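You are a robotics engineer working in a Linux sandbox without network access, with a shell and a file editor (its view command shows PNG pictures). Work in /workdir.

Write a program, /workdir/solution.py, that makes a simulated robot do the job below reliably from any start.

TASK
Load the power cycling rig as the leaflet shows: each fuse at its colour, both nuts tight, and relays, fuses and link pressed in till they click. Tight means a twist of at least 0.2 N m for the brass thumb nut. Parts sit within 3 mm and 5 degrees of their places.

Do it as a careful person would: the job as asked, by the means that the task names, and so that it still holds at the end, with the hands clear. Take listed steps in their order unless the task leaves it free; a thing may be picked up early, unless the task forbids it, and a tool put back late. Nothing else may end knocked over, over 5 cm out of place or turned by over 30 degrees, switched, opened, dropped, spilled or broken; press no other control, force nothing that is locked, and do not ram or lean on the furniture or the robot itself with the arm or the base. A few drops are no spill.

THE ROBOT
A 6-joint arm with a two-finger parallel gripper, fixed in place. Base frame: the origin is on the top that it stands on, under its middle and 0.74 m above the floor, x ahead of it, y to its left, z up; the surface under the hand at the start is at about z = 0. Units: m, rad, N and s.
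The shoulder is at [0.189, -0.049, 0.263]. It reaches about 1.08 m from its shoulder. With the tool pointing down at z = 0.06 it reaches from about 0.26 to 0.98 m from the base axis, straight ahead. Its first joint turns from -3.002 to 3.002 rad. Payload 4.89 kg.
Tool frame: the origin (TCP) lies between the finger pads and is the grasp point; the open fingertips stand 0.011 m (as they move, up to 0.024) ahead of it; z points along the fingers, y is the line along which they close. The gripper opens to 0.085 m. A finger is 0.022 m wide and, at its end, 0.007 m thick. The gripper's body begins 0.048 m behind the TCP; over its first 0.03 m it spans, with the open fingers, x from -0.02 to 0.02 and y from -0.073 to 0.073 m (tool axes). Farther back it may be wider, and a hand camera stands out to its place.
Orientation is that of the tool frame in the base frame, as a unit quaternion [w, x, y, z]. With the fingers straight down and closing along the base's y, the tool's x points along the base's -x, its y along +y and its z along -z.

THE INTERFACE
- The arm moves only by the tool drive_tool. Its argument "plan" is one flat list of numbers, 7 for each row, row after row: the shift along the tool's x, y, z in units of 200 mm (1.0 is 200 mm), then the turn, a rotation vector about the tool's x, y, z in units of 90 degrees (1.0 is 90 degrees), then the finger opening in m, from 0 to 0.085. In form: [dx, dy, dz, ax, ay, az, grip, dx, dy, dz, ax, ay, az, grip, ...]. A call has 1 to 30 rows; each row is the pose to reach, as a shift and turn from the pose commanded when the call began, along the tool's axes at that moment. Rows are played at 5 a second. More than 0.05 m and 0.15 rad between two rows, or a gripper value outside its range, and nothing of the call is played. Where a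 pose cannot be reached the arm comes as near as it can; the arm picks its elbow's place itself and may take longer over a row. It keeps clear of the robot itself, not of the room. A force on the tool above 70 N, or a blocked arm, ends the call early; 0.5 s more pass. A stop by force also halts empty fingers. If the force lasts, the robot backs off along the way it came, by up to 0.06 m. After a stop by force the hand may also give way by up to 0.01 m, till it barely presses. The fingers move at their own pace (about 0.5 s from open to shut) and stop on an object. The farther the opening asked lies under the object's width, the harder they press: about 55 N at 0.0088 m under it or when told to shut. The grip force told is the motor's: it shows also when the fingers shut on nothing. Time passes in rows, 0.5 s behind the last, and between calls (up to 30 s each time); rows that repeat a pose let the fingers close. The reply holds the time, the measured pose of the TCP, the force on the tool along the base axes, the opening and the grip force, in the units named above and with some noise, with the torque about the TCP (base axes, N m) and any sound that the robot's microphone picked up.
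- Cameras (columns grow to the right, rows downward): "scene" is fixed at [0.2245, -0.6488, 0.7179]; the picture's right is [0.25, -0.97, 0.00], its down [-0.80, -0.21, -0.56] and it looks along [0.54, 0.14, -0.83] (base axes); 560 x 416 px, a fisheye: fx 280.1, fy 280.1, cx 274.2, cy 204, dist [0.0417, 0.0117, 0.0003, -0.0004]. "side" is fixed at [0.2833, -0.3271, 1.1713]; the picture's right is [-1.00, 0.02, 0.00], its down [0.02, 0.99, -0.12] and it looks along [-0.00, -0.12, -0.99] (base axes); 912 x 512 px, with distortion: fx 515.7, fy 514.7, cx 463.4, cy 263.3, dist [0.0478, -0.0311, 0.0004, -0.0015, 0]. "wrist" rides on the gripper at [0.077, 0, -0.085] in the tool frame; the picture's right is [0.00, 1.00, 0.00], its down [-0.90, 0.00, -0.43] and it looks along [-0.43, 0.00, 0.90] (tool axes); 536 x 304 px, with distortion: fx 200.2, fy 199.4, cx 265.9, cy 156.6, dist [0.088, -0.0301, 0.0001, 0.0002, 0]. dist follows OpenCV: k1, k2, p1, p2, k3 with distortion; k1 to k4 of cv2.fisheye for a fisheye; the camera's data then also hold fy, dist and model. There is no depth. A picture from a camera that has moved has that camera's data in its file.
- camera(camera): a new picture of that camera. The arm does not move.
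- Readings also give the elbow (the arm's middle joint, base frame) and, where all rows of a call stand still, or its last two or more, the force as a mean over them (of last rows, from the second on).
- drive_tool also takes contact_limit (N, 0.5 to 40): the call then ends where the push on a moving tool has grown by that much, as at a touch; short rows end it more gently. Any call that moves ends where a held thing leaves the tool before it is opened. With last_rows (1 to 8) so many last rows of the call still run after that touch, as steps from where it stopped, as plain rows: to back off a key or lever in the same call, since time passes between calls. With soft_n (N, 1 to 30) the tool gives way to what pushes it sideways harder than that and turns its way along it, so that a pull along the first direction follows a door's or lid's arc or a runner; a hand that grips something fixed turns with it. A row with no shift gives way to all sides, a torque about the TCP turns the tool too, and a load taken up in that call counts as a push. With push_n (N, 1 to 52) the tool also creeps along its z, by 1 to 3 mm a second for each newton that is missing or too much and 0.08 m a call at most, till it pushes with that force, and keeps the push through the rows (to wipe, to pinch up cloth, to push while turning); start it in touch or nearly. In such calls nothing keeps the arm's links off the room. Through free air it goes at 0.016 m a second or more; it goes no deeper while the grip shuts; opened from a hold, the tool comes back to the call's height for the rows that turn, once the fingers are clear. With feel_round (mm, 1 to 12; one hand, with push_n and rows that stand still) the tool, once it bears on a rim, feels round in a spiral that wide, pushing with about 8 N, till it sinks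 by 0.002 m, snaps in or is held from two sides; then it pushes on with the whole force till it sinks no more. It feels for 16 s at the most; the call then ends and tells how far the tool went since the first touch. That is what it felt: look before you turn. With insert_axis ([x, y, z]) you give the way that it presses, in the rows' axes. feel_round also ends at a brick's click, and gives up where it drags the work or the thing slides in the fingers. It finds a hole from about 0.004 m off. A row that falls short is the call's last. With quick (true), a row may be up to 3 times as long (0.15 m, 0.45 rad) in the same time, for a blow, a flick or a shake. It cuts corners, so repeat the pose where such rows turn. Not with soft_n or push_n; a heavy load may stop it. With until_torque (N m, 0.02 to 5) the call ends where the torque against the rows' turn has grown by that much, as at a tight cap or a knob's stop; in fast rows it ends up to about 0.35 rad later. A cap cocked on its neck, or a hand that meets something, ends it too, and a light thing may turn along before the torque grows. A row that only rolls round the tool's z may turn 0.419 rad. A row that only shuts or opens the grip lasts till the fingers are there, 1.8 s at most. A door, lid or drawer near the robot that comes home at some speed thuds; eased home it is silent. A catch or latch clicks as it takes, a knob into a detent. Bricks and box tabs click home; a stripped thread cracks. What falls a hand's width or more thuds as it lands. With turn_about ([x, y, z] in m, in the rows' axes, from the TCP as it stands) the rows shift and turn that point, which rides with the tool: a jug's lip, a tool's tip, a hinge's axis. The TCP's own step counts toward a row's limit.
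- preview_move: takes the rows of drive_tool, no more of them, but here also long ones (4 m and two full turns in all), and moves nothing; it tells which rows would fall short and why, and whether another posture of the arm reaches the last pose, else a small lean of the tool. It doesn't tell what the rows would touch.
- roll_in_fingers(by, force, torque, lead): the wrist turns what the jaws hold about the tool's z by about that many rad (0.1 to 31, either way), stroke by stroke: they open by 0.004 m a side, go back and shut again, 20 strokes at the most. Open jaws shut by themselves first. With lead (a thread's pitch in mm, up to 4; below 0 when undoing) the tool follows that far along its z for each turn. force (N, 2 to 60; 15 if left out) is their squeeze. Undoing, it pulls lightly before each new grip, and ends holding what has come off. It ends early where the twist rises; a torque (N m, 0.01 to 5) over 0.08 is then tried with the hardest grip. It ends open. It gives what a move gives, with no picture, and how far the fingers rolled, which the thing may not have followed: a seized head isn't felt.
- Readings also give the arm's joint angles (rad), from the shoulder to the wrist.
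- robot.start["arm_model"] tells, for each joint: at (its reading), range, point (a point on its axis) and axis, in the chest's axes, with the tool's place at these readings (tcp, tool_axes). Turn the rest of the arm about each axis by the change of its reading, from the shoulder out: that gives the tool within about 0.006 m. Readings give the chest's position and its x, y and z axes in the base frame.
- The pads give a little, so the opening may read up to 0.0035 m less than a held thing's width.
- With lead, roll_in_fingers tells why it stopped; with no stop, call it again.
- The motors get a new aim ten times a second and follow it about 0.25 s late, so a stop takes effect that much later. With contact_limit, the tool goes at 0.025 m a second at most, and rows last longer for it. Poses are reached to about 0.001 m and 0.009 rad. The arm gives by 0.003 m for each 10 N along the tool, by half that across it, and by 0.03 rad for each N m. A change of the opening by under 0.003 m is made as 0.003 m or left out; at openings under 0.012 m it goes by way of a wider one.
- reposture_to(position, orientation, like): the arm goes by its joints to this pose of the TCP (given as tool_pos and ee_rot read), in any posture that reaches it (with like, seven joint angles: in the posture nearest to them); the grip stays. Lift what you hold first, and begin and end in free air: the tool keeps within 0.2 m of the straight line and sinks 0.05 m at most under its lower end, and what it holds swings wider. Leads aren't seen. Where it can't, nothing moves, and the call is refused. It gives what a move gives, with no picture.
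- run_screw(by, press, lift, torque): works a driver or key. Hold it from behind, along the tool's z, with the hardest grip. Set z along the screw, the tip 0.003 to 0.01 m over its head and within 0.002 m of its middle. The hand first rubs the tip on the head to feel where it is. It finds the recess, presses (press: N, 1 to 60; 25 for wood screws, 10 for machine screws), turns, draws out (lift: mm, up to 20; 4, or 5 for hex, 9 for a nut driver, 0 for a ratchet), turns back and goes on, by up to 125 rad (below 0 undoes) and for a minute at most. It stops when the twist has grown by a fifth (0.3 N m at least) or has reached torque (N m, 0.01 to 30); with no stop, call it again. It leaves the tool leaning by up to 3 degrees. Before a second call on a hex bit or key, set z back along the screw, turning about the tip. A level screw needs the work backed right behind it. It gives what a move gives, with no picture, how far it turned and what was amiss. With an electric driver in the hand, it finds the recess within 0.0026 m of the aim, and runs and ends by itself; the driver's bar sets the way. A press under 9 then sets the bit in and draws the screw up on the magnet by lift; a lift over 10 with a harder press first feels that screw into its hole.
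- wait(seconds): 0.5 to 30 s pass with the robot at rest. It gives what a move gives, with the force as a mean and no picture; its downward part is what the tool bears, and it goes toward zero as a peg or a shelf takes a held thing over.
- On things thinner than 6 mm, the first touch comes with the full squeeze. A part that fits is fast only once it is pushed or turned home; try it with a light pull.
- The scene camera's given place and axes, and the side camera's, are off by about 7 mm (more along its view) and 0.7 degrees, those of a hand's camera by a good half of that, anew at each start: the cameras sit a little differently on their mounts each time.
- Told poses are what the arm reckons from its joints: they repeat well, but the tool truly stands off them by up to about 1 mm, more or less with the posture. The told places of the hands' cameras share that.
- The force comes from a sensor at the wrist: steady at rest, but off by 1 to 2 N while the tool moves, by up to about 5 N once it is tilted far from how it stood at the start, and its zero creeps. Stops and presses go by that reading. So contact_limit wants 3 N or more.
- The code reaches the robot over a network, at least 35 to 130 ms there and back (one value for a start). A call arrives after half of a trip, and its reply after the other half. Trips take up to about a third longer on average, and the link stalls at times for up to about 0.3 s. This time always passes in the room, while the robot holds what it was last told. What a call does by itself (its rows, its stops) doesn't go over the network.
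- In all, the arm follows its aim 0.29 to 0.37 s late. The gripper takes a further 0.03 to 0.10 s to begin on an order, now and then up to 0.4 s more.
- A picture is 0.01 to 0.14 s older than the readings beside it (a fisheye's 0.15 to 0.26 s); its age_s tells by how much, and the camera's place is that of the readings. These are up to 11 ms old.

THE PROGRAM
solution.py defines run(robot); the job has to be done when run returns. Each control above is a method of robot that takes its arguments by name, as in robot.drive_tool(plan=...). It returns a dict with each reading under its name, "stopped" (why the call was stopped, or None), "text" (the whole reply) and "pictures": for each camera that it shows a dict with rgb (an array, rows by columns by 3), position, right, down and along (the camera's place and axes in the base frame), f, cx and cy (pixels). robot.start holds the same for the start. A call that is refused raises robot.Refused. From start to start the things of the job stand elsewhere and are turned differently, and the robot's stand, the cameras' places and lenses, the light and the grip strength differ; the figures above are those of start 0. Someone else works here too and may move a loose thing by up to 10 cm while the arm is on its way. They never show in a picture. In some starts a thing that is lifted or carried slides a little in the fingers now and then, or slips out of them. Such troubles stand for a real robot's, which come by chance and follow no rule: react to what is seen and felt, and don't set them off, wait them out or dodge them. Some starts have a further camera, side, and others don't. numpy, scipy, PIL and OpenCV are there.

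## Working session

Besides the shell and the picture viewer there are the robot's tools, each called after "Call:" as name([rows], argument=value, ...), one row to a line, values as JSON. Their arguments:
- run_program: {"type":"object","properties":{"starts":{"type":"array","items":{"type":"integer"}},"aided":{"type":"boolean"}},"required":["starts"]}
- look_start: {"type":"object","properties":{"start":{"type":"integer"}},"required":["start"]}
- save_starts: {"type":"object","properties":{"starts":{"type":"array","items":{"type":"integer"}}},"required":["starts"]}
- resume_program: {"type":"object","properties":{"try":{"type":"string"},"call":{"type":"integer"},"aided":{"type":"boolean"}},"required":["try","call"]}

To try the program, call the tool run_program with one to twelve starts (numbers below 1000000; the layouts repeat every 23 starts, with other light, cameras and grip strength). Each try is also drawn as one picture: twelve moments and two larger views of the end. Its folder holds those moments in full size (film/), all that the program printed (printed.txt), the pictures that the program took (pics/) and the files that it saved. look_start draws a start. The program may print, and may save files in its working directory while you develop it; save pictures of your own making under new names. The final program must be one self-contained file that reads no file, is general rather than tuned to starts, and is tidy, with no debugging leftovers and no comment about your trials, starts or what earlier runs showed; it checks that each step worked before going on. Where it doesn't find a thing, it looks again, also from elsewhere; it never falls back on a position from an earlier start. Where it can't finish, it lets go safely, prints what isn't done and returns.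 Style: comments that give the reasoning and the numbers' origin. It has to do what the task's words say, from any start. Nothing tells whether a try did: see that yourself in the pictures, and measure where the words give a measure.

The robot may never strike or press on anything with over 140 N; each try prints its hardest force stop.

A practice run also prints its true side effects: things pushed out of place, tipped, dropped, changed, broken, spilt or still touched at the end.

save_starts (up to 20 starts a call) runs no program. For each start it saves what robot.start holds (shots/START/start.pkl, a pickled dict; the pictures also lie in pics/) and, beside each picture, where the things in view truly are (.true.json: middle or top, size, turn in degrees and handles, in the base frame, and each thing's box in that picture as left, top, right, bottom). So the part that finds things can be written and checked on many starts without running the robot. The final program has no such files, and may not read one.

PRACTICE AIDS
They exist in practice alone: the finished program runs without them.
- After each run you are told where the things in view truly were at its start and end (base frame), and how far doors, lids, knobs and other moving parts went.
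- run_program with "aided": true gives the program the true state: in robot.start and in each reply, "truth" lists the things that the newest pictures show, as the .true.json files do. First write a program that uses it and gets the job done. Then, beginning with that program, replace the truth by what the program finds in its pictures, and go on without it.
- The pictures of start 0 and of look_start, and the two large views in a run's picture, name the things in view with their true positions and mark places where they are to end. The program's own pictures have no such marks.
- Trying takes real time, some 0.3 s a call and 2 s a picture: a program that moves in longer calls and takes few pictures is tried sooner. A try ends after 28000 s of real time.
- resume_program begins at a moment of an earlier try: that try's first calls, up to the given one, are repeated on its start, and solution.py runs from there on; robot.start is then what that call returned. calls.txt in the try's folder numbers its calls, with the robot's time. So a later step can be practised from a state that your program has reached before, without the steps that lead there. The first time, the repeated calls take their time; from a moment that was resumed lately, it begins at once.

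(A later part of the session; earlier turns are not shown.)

```bash
cd /workdir; cat src/30_view.py src/40_rig.py src/45_paint.py
```

```text
# ---------------------------------------------------------------- pictures

# The hand camera's usual place in the tool frame (columns: right, down, along), for choosing where to look from.
CAMERA = pose([0.077, 0, -0.0841], turn([0, -25.5 * DEG, 0]) @ yawed(90 * DEG))
SIGHT_AHEAD = 9 * DEG  # the picture's upper edge looks 12 degrees outwards from the tool's z; this leaves a margin
FAINT_EDGE = 0.35  # step per pixel in `View.tones`, a few times the pictures' grain


def sample(image, pixels):
    """Bilinear values of an image at pixels (..., 2); 0 outside it."""
    flat = pixels.reshape(-1, 2).astype(np.float32)
    padded = np.resize(flat, (len(flat) // 512 + 1, 512, 2))  # remap limits a map's width and height
    values = cv2.remap(image, padded, None, cv2.INTER_LINEAR)
    return values.reshape((-1,) + image.shape[2:])[:len(flat)].reshape(pixels.shape[:-1] + image.shape[2:])


def axes_of(picture):
    return Rotation.from_matrix(np.column_stack([picture[k] for k in ("right", "down", "along")])).as_matrix()


class Camera:
    """The hand camera's told place in the tool frame, and what is learnt about it during a run."""

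    def __init__(self, picture, tool):
        self.told = inverse(tool) @ pose(picture["position"], axes_of(picture))
        self.mount_error = np.zeros(6)
        self.white = None

    @property
    def mount(self):
        return nudged(self.told, self.mount_error)


class View:
    """One picture of the hand camera, undistorted."""

    def __init__(self, camera, picture, tool_position, opening):
        self.camera, self.opening, self.maps, self.stack = camera, opening, {}, (None, None)
        self.lens = np.array([[picture["f"], 0, picture["cx"]], [0, picture.get("fy", picture["f"]), picture["cy"]],
                              [0, 0, 1]])
        rgb = np.asarray(picture["rgb"], np.float32)
        maps = cv2.initUndistortRectifyMap(self.lens, np.asarray(picture.get("dist", np.zeros(5)), float), None,
                                           self.lens, rgb.shape[1::-1], cv2.CV_32FC1)
        self.rgb = np.clip(cv2.remap(rgb, *maps, cv2.INTER_CUBIC), 0, 255)
        self.tones = cv2.GaussianBlur(np.sqrt(self.rgb + 8), (0, 0), 0.5)  # evens out edges in light and shade
        self.inside = cv2.erode(cv2.remap(np.ones(rgb.shape[:2], np.uint8), *maps, cv2.INTER_NEAREST),
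                                np.ones((5, 5)), borderValue=0)
        # The picture's axes are told with more digits than the tool's.
        self.tool = pose(tool_position, axes_of(picture) @ camera.told[:3, :3].T)
        self.free = self.inside * (1 - self.outline_of(self.tool, hand_boxes(opening), 7))

    @property
    def frame(self):
        return self.tool @ self.camera.mount

    def stacked(self, paints):
        """The maps of some paints, one under the other, with the free pixels as a second channel."""
        if self.stack[0] != paints:
            layers = [np.dstack([self.maps[paint], self.free]) for paint in paints]
            self.stack = (paints, np.vstack(layers).astype(np.float32))
        return self.stack[1]

    def project(self, points, frame=None):
        local = apply(inverse(self.frame if frame is None else frame), points) @ self.lens.T
        return local[..., :2] / np.maximum(local[..., 2:], 0.005)

    def outline_of(self, frame, boxes, grow):
        """Mask of the pixels that boxes (low and high corners in `frame`) cover."""
        mask = np.zeros(self.inside.shape, np.uint8)
        for box in boxes:
            corners = self.project(apply(frame, corners_of(box)))
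            cv2.fillConvexPoly(mask, cv2.convexHull(np.clip(corners, -5000, 5000).round().astype(np.int32)), 1)
        return cv2.dilate(mask, np.ones((grow, grow)))
# ---------------------------------------------------------------- finding the rig

def plane_grid(frame, xs, ys, height):
    x, y = np.meshgrid(xs, ys, indexing="ij")
    return apply(frame, np.stack([x, y, np.full_like(x, height)], -1))


def find_board(view):
    """The rig's rough pose from a wide view: a green slab with a tan strip of pockets. None if not seen."""
    cell = 0.003
    span = np.arange(-200, 201) * cell
    under = pose(view.frame[:3, 3] * [1, 1, 0])
    pixels = view.project(plane_grid(under, span, span, BOARD_TOP))
    red, green, blue = np.moveaxis(sample(view.rgb, pixels) + 1, -1, 0)
    # Both count from a faint tint on, since the lamps' glare pales a third of the board.
    is_green = np.clip(np.minimum((green - red) / 0.25, (green - blue) / 0.12) / green, 0, 1)
    is_tan = np.clip(np.minimum((red - green) / 0.08, (red - blue) / 0.3) / red, 0, 1)
    seen = (np.dstack([2 * is_green - 1, is_tan]) * sample(view.free, pixels)[..., None]).astype(np.float32)
    best = (0, None)
    for yaw in np.arange(0, 360, 3) * DEG:
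        x, y, _ = np.moveaxis(plane_grid(pose(rotation=yawed(-yaw)), span[140:261], span[140:261], 0), -1, 0)
        board = (np.abs(x) < 0.077) & (np.abs(y) < 0.137)
        pockets = (np.abs(x - POCKET_X * MM) < 0.018) & (np.abs(y) < 0.112)
        border = (np.abs(x) < 0.092) & (np.abs(y) < 0.152)
        pattern = np.dstack([2.0 * (board & ~pockets) - border, 2.0 * pockets - board]).astype(np.float32)
        _, score, _, (column, row) = cv2.minMaxLoc(cv2.matchTemplate(seen, pattern, cv2.TM_CCORR) / border.sum())
        if score > best[0]:
            best = (score, under @ pose([span[row + 60], span[column + 60], 0], yawed(yaw)))
    return best[1] if best[0] > 0.3 else None


def spots(view):
    """Pixels of small bright yellow spots, as the board's vias are."""
    level = view.rgb[..., 0] + 0.5 * view.rgb[..., 1]
    peak = cv2.GaussianBlur(level, (0, 0), 0.9) - cv2.GaussianBlur(level, (0, 0), 2.2)
    ground = cv2.medianBlur(view.rgb.astype(np.uint8), 7).astype(np.float32)
    rows, columns = np.nonzero((peak == cv2.dilate(peak, np.ones((3, 3)))) & (peak > 6) & (view.free > 0)
                               & (ground[..., 1] > 1.2 * ground[..., 0])
                               & (view.rgb[..., 0] - ground[..., 0] > 1.2 * (view.rgb[..., 2] - ground[..., 2])))

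    def vertex(before, after):
        return (after - before) / (2 * (2 * peak[rows, columns] - before - after) + 1e-6)
    return np.column_stack([columns + vertex(peak[rows, columns - 1], peak[rows, columns + 1]),
                            rows + vertex(peak[rows - 1, columns], peak[rows + 1, columns])])


def voted_pairs(view, found, rig, scales=(1.0,), likely=1.0):
    """(via, pixel) pairs while the rig or the camera may be a centimetre off: the shift, turn and scale with most votes.

    Shifts count for less the farther they go, noticeably so from `likely` on."""
    rays = np.column_stack([found, np.ones(len(found))]) @ np.linalg.inv(view.lens).T
    seen_from = inverse(rig) @ view.frame
    rays = rays @ seen_from[:3, :3].T
    flat = (seen_from[:3, 3] + rays * (BOARD_TOP - seen_from[2, 3]) / rays[:, 2:]) @ [1, 1j, 0]
    vias, edges = VIAS @ [1, 1j, 0], np.arange(-20, 21) * MM
    shifts = edges[:-1, None] + 1j * edges[:-1] + (0.5 + 0.5j) * MM
    best = (-1, None)
    for scale, angle in itertools.product(scales, np.arange(-4, 4.1, 0.8) * DEG):
        gaps = flat[None] * scale * np.exp(1j * angle) - vias[:, None]
        near = gaps[np.abs(gaps) < 0.03]
        votes = cv2.GaussianBlur(np.histogram2d(near.real, near.imag, [edges, edges])[0], (0, 0), 0.8)
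        votes *= np.exp(-np.abs(shifts / likely) ** 2)
        if votes.max() > best[0]:
            best = (votes.max(), np.abs(gaps - shifts.flat[votes.argmax()]))
    via, spot = np.nonzero(best[1] < 1.8 * MM)
    return VIAS[via], found[spot]


def near_pairs(view, found, rig, within):
    """(via, pixel) pairs that lie within so many pixels of each other."""
    via, spot = np.nonzero(np.linalg.norm(view.project(apply(rig, VIAS))[:, None] - found[None], axis=-1) < within)
    return VIAS[via], found[spot]


def level_step(rig, step):
    return nudged(rig, np.r_[step[:3], 0, 0, step[3]])


def solve_mount(camera, views, pairs, rig):
    """Fits the rig's place and the camera's mount error to the pairs; sets the latter, returns the former."""
    # Told spreads of the mount, and a millimetre for the height of the table.
    spread = np.r_[[5 * MM] * 3, [0.5 * DEG] * 3, 1, 1, 1 * MM, 1]

    def misfit(values):
        camera.mount_error = values[:6]
        moved = level_step(pose(rig[:3, 3] * [1, 1, 0], rig[:3, :3]), values[6:])
        gaps = [(view.project(apply(moved, vias)) - pixels).ravel() for view, (vias, pixels) in zip(views, pairs)]
        return np.concatenate(gaps + [values / spread])
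    values = least_squares(misfit, np.zeros(10), x_scale=MM, loss="soft_l1", f_scale=1.0).x
    camera.mount_error = values[:6]
    return level_step(pose(rig[:3, 3] * [1, 1, 0], rig[:3, :3]), values[6:])


def calibrate(camera, views, rig):
    """The rig's exact pose, and the camera's mount, from views taken all round it. None if the vias don't fit."""
    found = [spots(view) for view in views]
    first = [voted_pairs(view, pixels, rig, np.arange(0.92, 1.085, 0.01)) for view, pixels in zip(views, found)]
    # One view may be paired a whole via's pitch off, so each is left out in turn, and then the neighbouring
    # pitches are tried for all together. The fit that explains most spots wins.
    best = (0, rig, camera.mount_error)
    for left_out in range(len(views)):
        kept = [k for k in range(len(views)) if k != left_out]
        rough = solve_mount(camera, [views[k] for k in kept], [first[k] for k in kept], rig)
        mount = camera.mount_error
        for pitches in (0, -1, 1):
            camera.mount_error, fitted = mount, level_step(rough, [pitches * 6 * MM, 0, 0, 0])
            for within in (2.5, 1.2):
                pairs = [near_pairs(view, pixels, fitted, within) for view, pixels in zip(views, found)]
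                fitted = solve_mount(camera, views, pairs, fitted)
            counts = [len(vias) for vias, _ in pairs]
            if sum(counts) > best[0] and sorted(counts)[-3] >= 20:
                best = (sum(counts), fitted, camera.mount_error)
    camera.mount_error = best[2]
    return best[1] if best[0] else None


def refine_mount(camera, views, rig):
    """More views tell the rig's turn from the camera's roll, and the camera's shift from its tilt."""
    found = [spots(view) for view in views]
    for within in (2.5, 1.5):
        rig = solve_mount(camera, views, [near_pairs(view, pixels, rig, within) for view, pixels in zip(views, found)],
                          rig)
    return rig


def follow_rig(view, rig):
    """The rig's pose as one view has it, if it is still about there; None if too few vias show."""
    found = spots(view)
    vias, pixels = voted_pairs(view, found, rig, likely=0.01)
    for within in (2.0, 1.5, None):
        if len(vias) < 7:
            return None

        def misfit(step):
            # With few rows of vias in view, the turn is kept near to what it was.
            return np.r_[(view.project(apply(level_step(rig, np.insert(step, 2, 0)), vias)) - pixels).ravel(),
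                         step[2] / DEG]
        moved = level_step(rig, np.insert(least_squares(misfit, np.zeros(3), x_scale=MM, loss="soft_l1").x, 2, 0))
        if within:
            vias, pixels = near_pairs(view, found, moved, within)
    return moved
# ---------------------------------------------------------------- telling paints apart

# Hue (middle and half width, degrees), then ranges of saturation and brightness, with the mat taken as white.
# Measured on the parts. Copper is "orange" and brass "yellow"; against the cream mat, white looks faintly blue.
PAINTS = {"orange": (22, 12, 0.20, 2, 0.3, 9), "yellow": (49, 13, 0.25, 2, 0.3, 9), "red": (357, 12, 0.22, 2, 0.2, 9),
          "green": (137, 22, 0.25, 2, 0.2, 9), "purple": (272, 20, 0.22, 2, 0.2, 9), "blue": (220, 10, 0.48, 2, 0.15, 9),
          "pink": (335, 22, 0.13, 0.36, 0.3, 9),
          "white": (215, 50, 0.05, 0.21, 0.4, 9), "black": (0, 999, -1, 0.45, -1, 0.37),
          "mat": (0, 999, -1, 0.06, 0.62, 1.07), "table": (203, 8, 0.28, 0.50, 0.45, 9),
          "board": (160, 11, 0.25, 2, 0.2, 9), "pocket": (41, 9, 0.10, 0.45, 0.15, 9)}
CLIPPED = 250  # a channel over this has lost its hue


def mat_colour(views, mat):
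    """The mat's colour in the pictures: the middle of its lighter half, beside the board."""
    points = plane_grid(mat, np.arange(-110, 190, 6) * MM, np.r_[-370:-170:6, 170:370:6] * MM, MAT_TOP).reshape(-1, 3)
    colours = np.concatenate([sample(view.rgb, view.project(points))[sample(view.free, view.project(points)) > 0]
                              for view in views])
    colours = colours[colours.max(1) < CLIPPED]
    return np.median(colours[colours.sum(1) > np.median(colours.sum(1))], 0)


def within(values, low, high, soft):
    return np.clip(np.minimum(values - low, high - values) / soft + 0.5, 0, 1)


def paint_shares(rgb, white):
    """For each paint, how surely (0 to 1) each pixel has it."""
    relative = (rgb / white).astype(np.float32)
    relative[..., 2] *= 1 + 0.035 * within(relative[..., 1], -1, 0.9, 0.2)  # the mat's shade is that much warmer
    hue, saturation, brightness = np.moveaxis(cv2.cvtColor(relative, cv2.COLOR_RGB2HSV), -1, 0)
    shares = {name: within((hue - middle + 180) % 360 - 180, -half, half, 6)
              * within(saturation, pale, deep, 0.03 + 0.3 * max(pale, 0)) * within(brightness, dark, light, 0.15)
              for name, (middle, half, pale, deep, dark, light) in PAINTS.items()}
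    # An overexposed spot may be the mat as well as something white.
    burnt = within(rgb[..., 0], CLIPPED, 999, 6) * (saturation < 0.2)
    shares["mat"] *= (1 - burnt) * within(relative[..., 2] - relative[..., 0], -1, 0.025 * brightness, 0.03)
    shares["white"] += burnt * (0.4 - shares["white"])
    return shares


def paint_maps(view, mat, rig):
    """For each paint, what each pixel says for a part's face of that paint showing there: from 1 down to -1.

    Bare mat, table or board speaks against it. Glare hardly does, nor anything else, which may stand in front."""
    shares = paint_shares(cv2.GaussianBlur(view.rgb, (0, 0), 0.7), view.camera.white)
    holders, board = view.outline_of(mat, HOLDERS, 3), view.outline_of(rig, BOARD + POCKETS + STUDS, 3)
    dull = view.rgb[..., 0] < 0.85 * view.camera.white[0]
    # The holders and the rig have paints of their own that would pass for a part's.
    shares["white"] *= 1 - holders * dull
    shares["black"] *= 1 - np.maximum(holders, view.outline_of(rig, SOCKETS, 3))
    shares["green"] *= 1 - board * shares["board"]
    for paint in ("yellow", "orange"):
        shares[paint] *= 1 - board * shares["pocket"]
    bare = np.max([shares["mat"] * (1 - np.maximum(holders, board)), shares["table"], shares["board"] * board], 0)
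    return {paint: (cv2.GaussianBlur(1.2 * shares[paint] - 0.2 - 0.8 * bare, (0, 0), 1.0) * view.free).astype(np.float16)
            for paint in {paint for kind in KIT for paint in kind.paints}}


def dot_colours(views, rig):
    """The colour of each channel's dot: the order of the fuses' colours that suits the views best."""
    colours = np.array([sample(view.rgb, view.project(apply(rig, COLOUR_DOTS))) for view in views])
    shares = paint_shares(colours + 1, views[0].camera.white)
    return max(itertools.permutations(FUSES),
               key=lambda order: sum(shares[colour][:, k].sum() for k, colour in enumerate(order)))
```

```bash
cd /workdir; cat src/50_fit.py src/65_grasp.py
```

```text
# ---------------------------------------------------------------- fitting a part's model to pictures

def edge_pulls(edges, own, frame, view, blockers, reach):
    """Looks across each visible model edge for the picture's nearest edge, up to `reach` pixels away.

    Returns how far off it lies (px), how sure that is (0 to 1), and how the model edge moves across
    the picture with a small step of `frame`."""
    eye = apply(inverse(frame), view.frame[:3, 3])
    sight = unit(eye - edges[:, :3])
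    # The two edges of a face that is seen edge-on would blur into one.
    edges = edges[np.maximum(np.sum(sight * edges[:, 6:9], 1), np.sum(sight * edges[:, 9:12], 1)) > 0.07]
    edges = edges[~own.hide(edges[:, :3], eye) & ~blockers.hide(apply(frame, edges[:, :3]), view.frame[:3, 3])]
    to_camera = inverse(view.frame) @ frame
    seen = apply(to_camera, edges[:, :3]) @ view.lens.T
    pixels = seen[:, :2] / np.maximum(seen[:, 2:], 0.005)
    keep = sample(view.free, pixels) > 0
    edges, seen, pixels = edges[keep], seen[keep], pixels[keep]
    by_point = (view.lens[:2] - pixels[:, :, None] * view.lens[2]) / seen[:, 2:, None] @ to_camera[:3, :3]
    along = unit(np.einsum("nij,nj->ni", by_point, edges[:, 3:6]))
    across = along[:, ::-1] * [1, -1]
    moves = np.einsum("ni,nij->nj", across, by_point)

    offsets = np.arange(-reach - 1, reach + 1.1, 0.5)
    lines = pixels[:, None] + offsets[:, None] * across[:, None]
    colours = sum(sample(view.tones, lines + k * along[:, None]) for k in (-1, 0, 1)) / 3
    contrast = np.linalg.norm(colours[:, 2:] - colours[:, :-2], axis=-1)
    before, middle, after = contrast[:, :-2], contrast[:, 1:-1], contrast[:, 2:]
    offsets = offsets[2:-2]
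    # A faint edge where it is expected counts for more than a strong one farther off.
    sure = middle ** 2 / (middle ** 2 + FAINT_EDGE ** 2) * (middle >= np.maximum(before, after))
    best = np.arange(len(edges)), (sure * np.exp(-(offsets / reach) ** 2)).argmax(1)
    peak = (after - before)[best] / np.maximum(2 * (2 * middle - before - after)[best], 1e-6)
    return offsets[best[1]] + 0.5 * np.clip(peak, -1, 1), sure[best], np.hstack([moves, np.cross(edges[:, :3], moves)])


def fit_edges(kind, frame, views, blockers, spread=(4 * MM,) * 3 + (0.3,) * 3, reaches=(3, 2, 2, 1.5, 1.5)):
    """Moves a part's pose onto the edges in the views. Also returns how well each point on them is then matched.

    `spread` is how far it may be off along and about its own axes."""
    start, firmness = frame, np.diag(1 / np.square(spread))
    for reach in reaches:
        off, sure, moves = (np.concatenate(column) for column in
                            zip(*[edge_pulls(kind.edges, kind.core, frame, view, blockers, reach) for view in views]))
        # Neighbouring points on an edge err together, so each counts as good to a pixel only.
        weights = sure / (1 + (off / (0.35 * reach)) ** 2) ** 2
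        moved = inverse(start) @ frame
        frame = nudged(frame, np.linalg.solve(moves.T @ (moves * weights[:, None]) + firmness, moves.T @ (weights * off)
                                              - firmness @ np.r_[moved[:3, 3], rotvec_of(moved[:3, :3])]))
    return frame, sure * np.exp(-(off / 0.7) ** 2)


def paint_scores(kind, frames, views):
    """For each pose, the area (m2) that shows the kind's paints less that which doesn't, and the area in view."""
    points = np.c_[kind.points, np.ones(len(kind.points))].T.astype(np.float32)
    sums = np.zeros((len(frames), 2))
    for view in views:
        in_camera = inverse(view.frame) @ frames
        eyes = -np.einsum("nji,nj->ni", in_camera[:, :3, :3], in_camera[:, :3, 3])
        x, y, depth = np.moveaxis((view.lens @ in_camera[:, :3]).astype(np.float32) @ points, 1, 0)
        height, depth = len(view.free), np.maximum(depth, 0.005)
        rows = np.clip(y / depth, 0, height - 1) + (height * kind.paint).astype(np.float32)
        values = cv2.remap(view.stacked(kind.paints), x / depth, rows, cv2.INTER_LINEAR)
        sums += np.einsum("ns,nsc->nc", kind.shown[(eyes @ SIGHTS.T).argmax(1)], values)
    return sums.T / len(views)


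def resting(kind, spot, rotation):
    """The pose of a part that rests on a spot, turned so."""
    return pose(spot - UP * (kind.corners @ rotation.T)[:, 2].min(), rotation)


def distinct(frames, apart):
    """The frames less those that are like an earlier one, or like it turned half round."""
    alike = ((np.linalg.norm(frames[:, None, :3, 3] - frames[None, :, :3, 3], axis=-1) < apart)
             & (frames[:, :3, 2] @ frames[:, :3, 2].T > 0.96) & (np.abs(frames[:, :3, 0] @ frames[:, :3, 0].T) > 0.96))
    return frames[~np.tril(alike, -1).any(1)]


def breed(kind, chains, worth, sizes, tilt, random):
    """Improves poses by keeping the best of random steps that shrink; level ones, or with `tilt` any."""
    brood, stride = 12, np.maximum(kind.size / 8, 3 * MM)
    for size in sizes:
        young = np.repeat(chains, brood, 0)
        scale = size * (np.arange(len(young))[:, None] % brood > 0)  # each brood keeps its parent
        young[:, :3, 3] += np.einsum("nij,nj->ni", young[:, :3, :3], random.normal(0, scale * stride)) * [1, 1, tilt]
        turns = random.normal(0, scale * np.array([tilt, tilt, 1]) * 9 * MM / kind.size.max())
        young[:, :3, :3] = Rotation.from_rotvec(turns).as_matrix() @ young[:, :3, :3]
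        values = worth(young).reshape(len(chains), brood)
        best = young.reshape(-1, brood, 4, 4)[np.arange(len(chains)), values.argmax(1)]
        chains = distinct(best[np.argsort(-values.max(1))], 1.4 * stride.max())[:max(8, len(chains) - 1)]
    return chains


def search_pose(kind, spot, views, ground, random):
    """Likely poses of a part near a spot on the ground: some that lie flat, as most do, and some that needn't."""
    def worth(frames):
        corners = np.einsum("nij,cj->nci", frames[:, :3, :3], kind.corners) + frames[:, None, :3, 3]
        lowest = ground.distance(corners).min(1)
        # Sinking into the ground costs more than hovering, since it may lie on something.
        return paint_scores(kind, frames, views)[0] + 0.01 * np.minimum(lowest + MM, 0) - 0.002 * np.abs(lowest)

    chains = []
    for lying in LYING:
        frames = np.array([resting(kind, spot, yawed(yaw) @ lying) for yaw in np.arange(0, 360, 2.25) * DEG])
        offsets = random.normal(0, np.maximum(kind.size / 6, 4 * MM), (len(frames), 3))
        frames[:, :3, 3] += np.einsum("nij,nj->ni", frames[:, :3, :3], offsets) * [1, 1, 0]
        chains += [quarter[worth(quarter).argmax()] for quarter in np.split(frames, 4)]
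    flat = breed(kind, np.array(chains), worth, np.geomspace(1, 0.2, 12), False, random)
    return [*flat[:5], *breed(kind, flat, worth, np.geomspace(1, 0.1, 40), True, random)[:5]]


def fitted_part(kind, frame, views, blockers, **how):
    """A part fitted to the views from a rough pose, with the merit of that fit."""
    frame, matched = fit_edges(kind, frame, views, blockers, **how)
    # A view shows about 0.4 of all edges. Where far fewer show, a good share of them is no proof.
    edge_share = matched.sum() / max(len(matched), 0.17 * len(kind.edges) * min(len(views), 3))
    score, area = paint_scores(kind, frame[None], views)[:, 0]
    return Part(kind, frame, edge_share + 0.5 * score / max(area, 1e-4))


def best_of(parts, views):
    """Of several fits of one part, the likeliest: sound, accounting for most of its paint, and upright if in doubt."""
    kind, frames = parts[0].kind, np.array([part.frame for part in parts])
    painted = paint_scores(kind, frames, views)[0]
    upright = (frames[:, 2, 2] > 0.55) * (len(kind.paints) == 1)
    return parts[np.argmax([part.merit for part in parts] + 0.5 * painted / max(painted.max(), 1e-4) + 0.1 * upright)]


def best_fit(kind, frames, views, blockers):
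    """The best fit from some rough poses.

    It may have caught on the wrong edges, so it is tried again slid lengthways, turned over, and tipped by a few pixels."""
    changes = ([pose([x, 0, 0]) for x in np.r_[-15:0:3, 3:16:3] * MM if abs(x) < kind.size[0] / 6]
               + [pose(2 * kind.middle, UPSIDE_DOWN)]
               + [pose(rotation=turn(axis * tip * MM / (kind.size * (1 - axis)).max()))
                  for axis in np.eye(3) for tip in (-4.5, 4.5)])
    best, last = best_of([fitted_part(kind, frame, views, blockers) for frame in frames], views), 0.4
    while best.merit > last + 0.04:
        last = best.merit
        best = best_of([best] + [fitted_part(kind, best.frame @ change, views, blockers) for change in changes], views)
    return best


def spots_of(paint, views, grid):
    """The points of a grid on the ground above which the views agree on most of a paint, the best first."""
    levels = grid + UP * np.reshape([0.010, 0.026, 0.040, 0.054], (4, 1, 1, 1))
    sums = sum(sample(view.stacked([paint]), view.project(levels)) for view in views)
    shares = np.maximum(sums[..., 0] / (sums[..., 1] + 1), 0)
    # Only on the rig can a part that fell lie higher up, on the pockets or on the parts in them.
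    on_rig = grid[..., 2] > MAT_TOP
    shares[2:] *= on_rig
    share = cv2.GaussianBlur(shares.max(0), (0, 0), 1.3) - 0.7 * cv2.GaussianBlur(shares.max(0), (0, 0), 6)  # less wide glare
    peaks = (share == cv2.dilate(share, np.ones((7, 7)))) & (share > 0.03) & (sums[0, ..., 1] > 1.5)
    floors = grid + UP * (0.014 * shares.argmax(0) * on_rig)[..., None]
    return floors[peaks][np.argsort(-share[peaks])]


def views_of_spot(views, spot, count=6):
    """The nearest views that show a spot."""
    ring = spot + 0.012 * SIGHTS[::40]
    showing = [view for view in views if sample(view.free, view.project(ring)).mean() > 0.6]
    return sorted(showing, key=lambda view: np.linalg.norm(view.frame[:3, 3] - spot))[:count]


def held_part(part, view):
    """Where a part is in the fingers now (frames in the tool's). The pads leave it free to slide and turn between them."""
    hand = Solids([(view.tool, hand_boxes(view.opening))])
    closing = np.abs(part.frame[1, :3])
    spread = np.r_[np.where(closing > 0.9, 0.4 * MM, 1.0 * MM), np.where(closing > 0.9, 2 * DEG, 0.5 * DEG)]
    middle, down = part.frame[:3, 3], -view.tool[2, :3]
    sight = unit((middle - CAMERA[:3, 3]) * [1, 0, 1])
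    across = np.cross([0, 1, 0], sight)
    fits = []
    for far, angle in itertools.product((0, -1.5, 1.5, -3, 3, -4.5, 4.5), (0, -6, 6)):
        slid = pose(middle + across * far * MM, turn([0, angle * DEG, 0]) @ part.frame[:3, :3])
        frame, matched = fit_edges(part.kind, view.tool @ slid, [view], hand, spread)
        share = (matched.sum() + 5) / (len(matched) + 10)  # a few points say little either way
        fits.append((share - 0.025 * np.hypot(far, angle), share, inverse(view.tool) @ frame))
    _, share, frame = max(fits, key=lambda fit: fit[0])
    # One view hardly tells how far away it is, so it is taken to have moved along the sight as a slide downwards would.
    moved = (frame[:3, 3] - middle) @ across
    slide = np.clip(moved / (down @ across), 0, 2.5 * abs(moved)) if abs(moved) > MM else 0
    return Part(part.kind, shifted(frame, sight * ((middle + slide * down - frame[:3, 3]) @ sight)), share)
# ---------------------------------------------------------------- choosing a grasp

# A way to hold a part: the tool's pose in the part's frame, the width held, how good that is (about 0 to 15),
# which of the WAYS it is, and the gap between each open finger and the part.
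GRASP = np.dtype([("tool", float, (4, 4)), ("width", float), ("worth", float), ("way", int), ("play", float)])
# The hand's turns in a part's frame: closing along each axis, either way round, and coming from every 5 degrees.
WAYS = np.array([pose(rotation=np.roll(turn([0, angle, 0]) @ np.diag([sign, sign, 1]), axis - 1, 0))
                 for axis in range(3) for sign in (1, -1) for angle in np.arange(0, 360, 5) * DEG])
HOVER = 0.045  # the hand comes in from this far
TIGHT, ROOMY = 0.7 * MM, 3 * MM  # the least gap to anything else, about the arm's accuracy, and one that is ample
TAKING, LETTING_GO = (6 * MM, 4 * MM, 2.2 * MM), 2.5 * MM  # the gaps that the open fingers may have


def pad_cover(points, across, along):
    """Middle, spread and area of the points (x, z) that a pad covers, with its end's middle at each place of a grid."""
    # The pad's outer millimetre doesn't count, since the hand may be that far off.
    beside = np.abs(points[:, 0] - across[:, None]) < PAD_HALF_WIDTH - MM
    behind = np.abs(points[:, 1] - along[:, None] + PAD_LENGTH / 2) < PAD_LENGTH / 2 - MM
    count, *sums = (((beside * weights) @ behind.T).ravel() for weights in (1.0, *points.T, np.sum(points ** 2, 1)))
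    x, z, squares = np.array(sums) / np.maximum(count, 1)
    return np.column_stack([x, z]), np.sqrt(np.maximum(squares - x * x - z * z, 0)), count


@functools.lru_cache(500)
def grasps_of(kind, way):
    """The places where the pads hold a kind of part firmly, with the hand turned one of the WAYS."""
    rotation, axis = WAYS[way][:3, :3], np.abs(WAYS[way][:3, 1]).argmax()
    if kind.size[axis] > FULL_OPENING:
        return np.zeros(0, GRASP)
    plane = rotation[:, [0, 2]]
    body = kind.middle @ plane
    reach = min(kind.size.max() // 0.004 * 2, 40)
    across, along = body[0] + np.arange(-reach, reach + 1, 2) * MM, body[1] + np.arange(-12, 25) * MM
    places = np.array(list(itertools.product(across, along)))
    middles, spreads, counts = zip(*[pad_cover(kind.contacts(axis, side) @ plane, across, along) for side in (0, 1)])
    # A wide patch bears most twist. It should lie in the pad's middle and the part's, and face its fellow.
    worth = (np.minimum(*spreads) / MM + 0.25 * np.sqrt(np.maximum(*counts)) - 2 * (axis == 2)
             - 0.10 * np.linalg.norm(middles[0] - places + [0, 8 * MM], axis=1) / MM
             - 0.12 * np.linalg.norm(middles[0] - body, axis=1) / MM
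             - 0.50 * np.linalg.norm(middles[0] - middles[1], axis=1) / MM)
    firm = (worth > -1) & (np.minimum(*counts) > 3)
    grasps = np.zeros(firm.sum(), GRASP)
    grasps["tool"], grasps["width"], grasps["worth"], grasps["way"] = WAYS[way], kind.size[axis], worth[firm], way
    grasps["tool"][:, :3, 3] = (places[firm] - [0, fingertip(kind.size[axis])]) @ plane.T
    return grasps


def grasps_for(kind, wanted):
    return np.concatenate([np.zeros(0, GRASP)] + [grasps_of(kind, way) for way in np.flatnonzero(wanted)])


def lean_of(tools):
    return angle_between(tools[..., :3, 2], -UP)


def backed_off(tools, distance=HOVER):
    """The hand drawn back from a part: upwards, as far as that slides the pads along its faces."""
    out, closing = tools.copy(), tools[..., :3, 1]
    out[..., :3, 3] += distance * unit(UP - closing * closing[..., 2:])
    return out


def pad_room(grasps, frame, solids):
    """The gap between the solids and the pads of each grasp, shut on a part at `frame`."""
    room = np.zeros(len(grasps))
    for width in np.unique(grasps["width"]):
        these = grasps["width"] == width
        room[these] = solids.clearance(frame @ grasps["tool"][these], hand_boxes(width)[:2], ROOMY)
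    return room


def rated(grasps, frame, solids, plays=()):
    """The grasps that the hand can take on a part at `frame`, with the room there added to their worth.

    With `plays` the best of those is chosen for each; without, the fingers are only to let go."""
    near, around = solids.near(frame[:3, 3], 0.15), solids.near(frame[:3, 3], 0.4)
    shut, tools = pad_room(grasps, frame, near), frame @ grasps["tool"]
    reach = np.minimum(joint_room(tools), joint_room(backed_off(tools)))
    kept = [grasps[:0]]
    for width in np.unique(grasps["width"]):
        these = (grasps["width"] == width) & (shut > TIGHT) & (reach > 0.03)
        some = grasps[these]
        # Play between the open fingers and the part is of use only as far as there is room outside them too.
        rooms = np.array([np.minimum(near.clearance(tools[these], hand_boxes(width + 2 * play), ROOMY), 0.6 * play)
                          for play in plays or [LETTING_GO]])
        room = np.min([rooms.max(0), shut[these], back_clearance(tools[these], around, 3 * ROOMY) / 3], 0)
        if plays:
            some["play"] = np.take(plays, rooms.argmax(0))
        # Near a joint's end, or leaning far, the arm is less sure to go where it is told.
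        some["worth"] += (3 * np.sqrt(np.maximum(room, 0) / MM) + 8 * np.minimum(reach[these], 0.3)
                          - (lean_of(tools[these]) / (40 * DEG)) ** 2)
        kept.append(some[room > TIGHT])
    return np.concatenate(kept)


def best_per_way(grasps, count=1):
    """The best few grasps for each turn of the hand."""
    grasps = grasps[np.lexsort([-grasps["worth"], grasps["way"]])]
    return grasps[np.arange(len(grasps)) - np.searchsorted(grasps["way"], grasps["way"]) < count]


# A part is taken at `start` and let go at `goal`; `place` is None if that is only a spot on the mat.
Move = collections.namedtuple("Move", "start grasp goal place")
STEEPEST_TAKE = 55 * DEG
FIRM = 2  # a grasp worth less than this carries a part, but wouldn't bear the push that fits it


def fitting_moves(part, place, rig, solids):
    """The moves that take a part straight to its place, best first."""
    kind, moves = part.kind, []
    for start, goal in itertools.product(part.frame @ kind.spins, rig @ place.frame @ kind.twins):
        there = goal @ WAYS
        # The fingers close level and the camera isn't underneath, so that it sees the part over its place.
        grasps = grasps_for(kind, (lean_of(start @ WAYS) < STEEPEST_TAKE) & (lean_of(there) < place.steepest)
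                            & (np.abs(there[:, 2, 1]) < 0.1) & (there[:, 2, 0] > -0.12))
        in_tool = np.einsum("nji,ncj->nci", grasps["tool"][:, :3, :3], kind.corners - grasps["tool"][:, None, :3, 3])
        in_sight = np.max((in_tool - CAMERA[:3, 3]) @ [1, 0, -np.tan(SIGHT_AHEAD)], 1, initial=-1) < 0
        grasps = rated(rated(grasps[in_sight & (grasps["worth"] > FIRM)], goal, solids), start, solids, TAKING)
        moves += [Move(start, grasp, goal, place) for grasp in best_per_way(grasps)]
    return sorted(moves, key=lambda move: -move.grasp["worth"])


def taking_ways(part, solids, random):
    """Start poses with the better grasps there: square to the part's faces first, then ever more askew.

    A hand that comes askew opens wider and takes the part by its corners; that does for moving it aside."""
    for skew in np.linspace(0, 30, 16) * DEG:
        start = nudged(part.frame, np.r_[0, 0, 0, skew * unit(random.normal(size=3))])
        plays = [play + 0.45 * np.sin(skew) * np.median(part.kind.size) for play in TAKING]
        grasps = rated(grasps_for(part.kind, lean_of(start @ WAYS) < STEEPEST_TAKE), start, solids, plays)
        if len(grasps):
            yield start, grasps


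def putting_moves(kind, start, grasps, spot, solids):
    """For each way that a part can rest at a spot on the mat, the best move that puts it there; best first."""
    moves, ground = [], Solids([(pose(spot), GROUND[:1])])
    for lying in [rest @ twin[:3, :3] for rest in kind.rests for twin in kind.twins]:
        level = resting(kind, spot, lying)
        some = grasps[lean_of(level @ grasps["tool"]) < 60 * DEG]
        some = best_per_way(some[pad_room(some, level, ground) > 1.5 * MM], 2)
        for yaw in np.arange(0, 360, 30) * DEG:
            goal = resting(kind, spot, yawed(yaw) @ lying)
            fit = rated(some, goal, solids)
            if len(fit) and solids.clearance(shifted(goal, UP * 0.006)[None], kind.boxes, 0.006)[0] > 0.005:
                fit["worth"] -= (goal[2, 3] - spot[2]) / (4 * MM)  # what stands tall may topple as the fingers open
                moves.append(Move(start, fit[fit["worth"].argmax()], goal, None))
    return sorted(moves, key=lambda move: -move.grasp["worth"])
```

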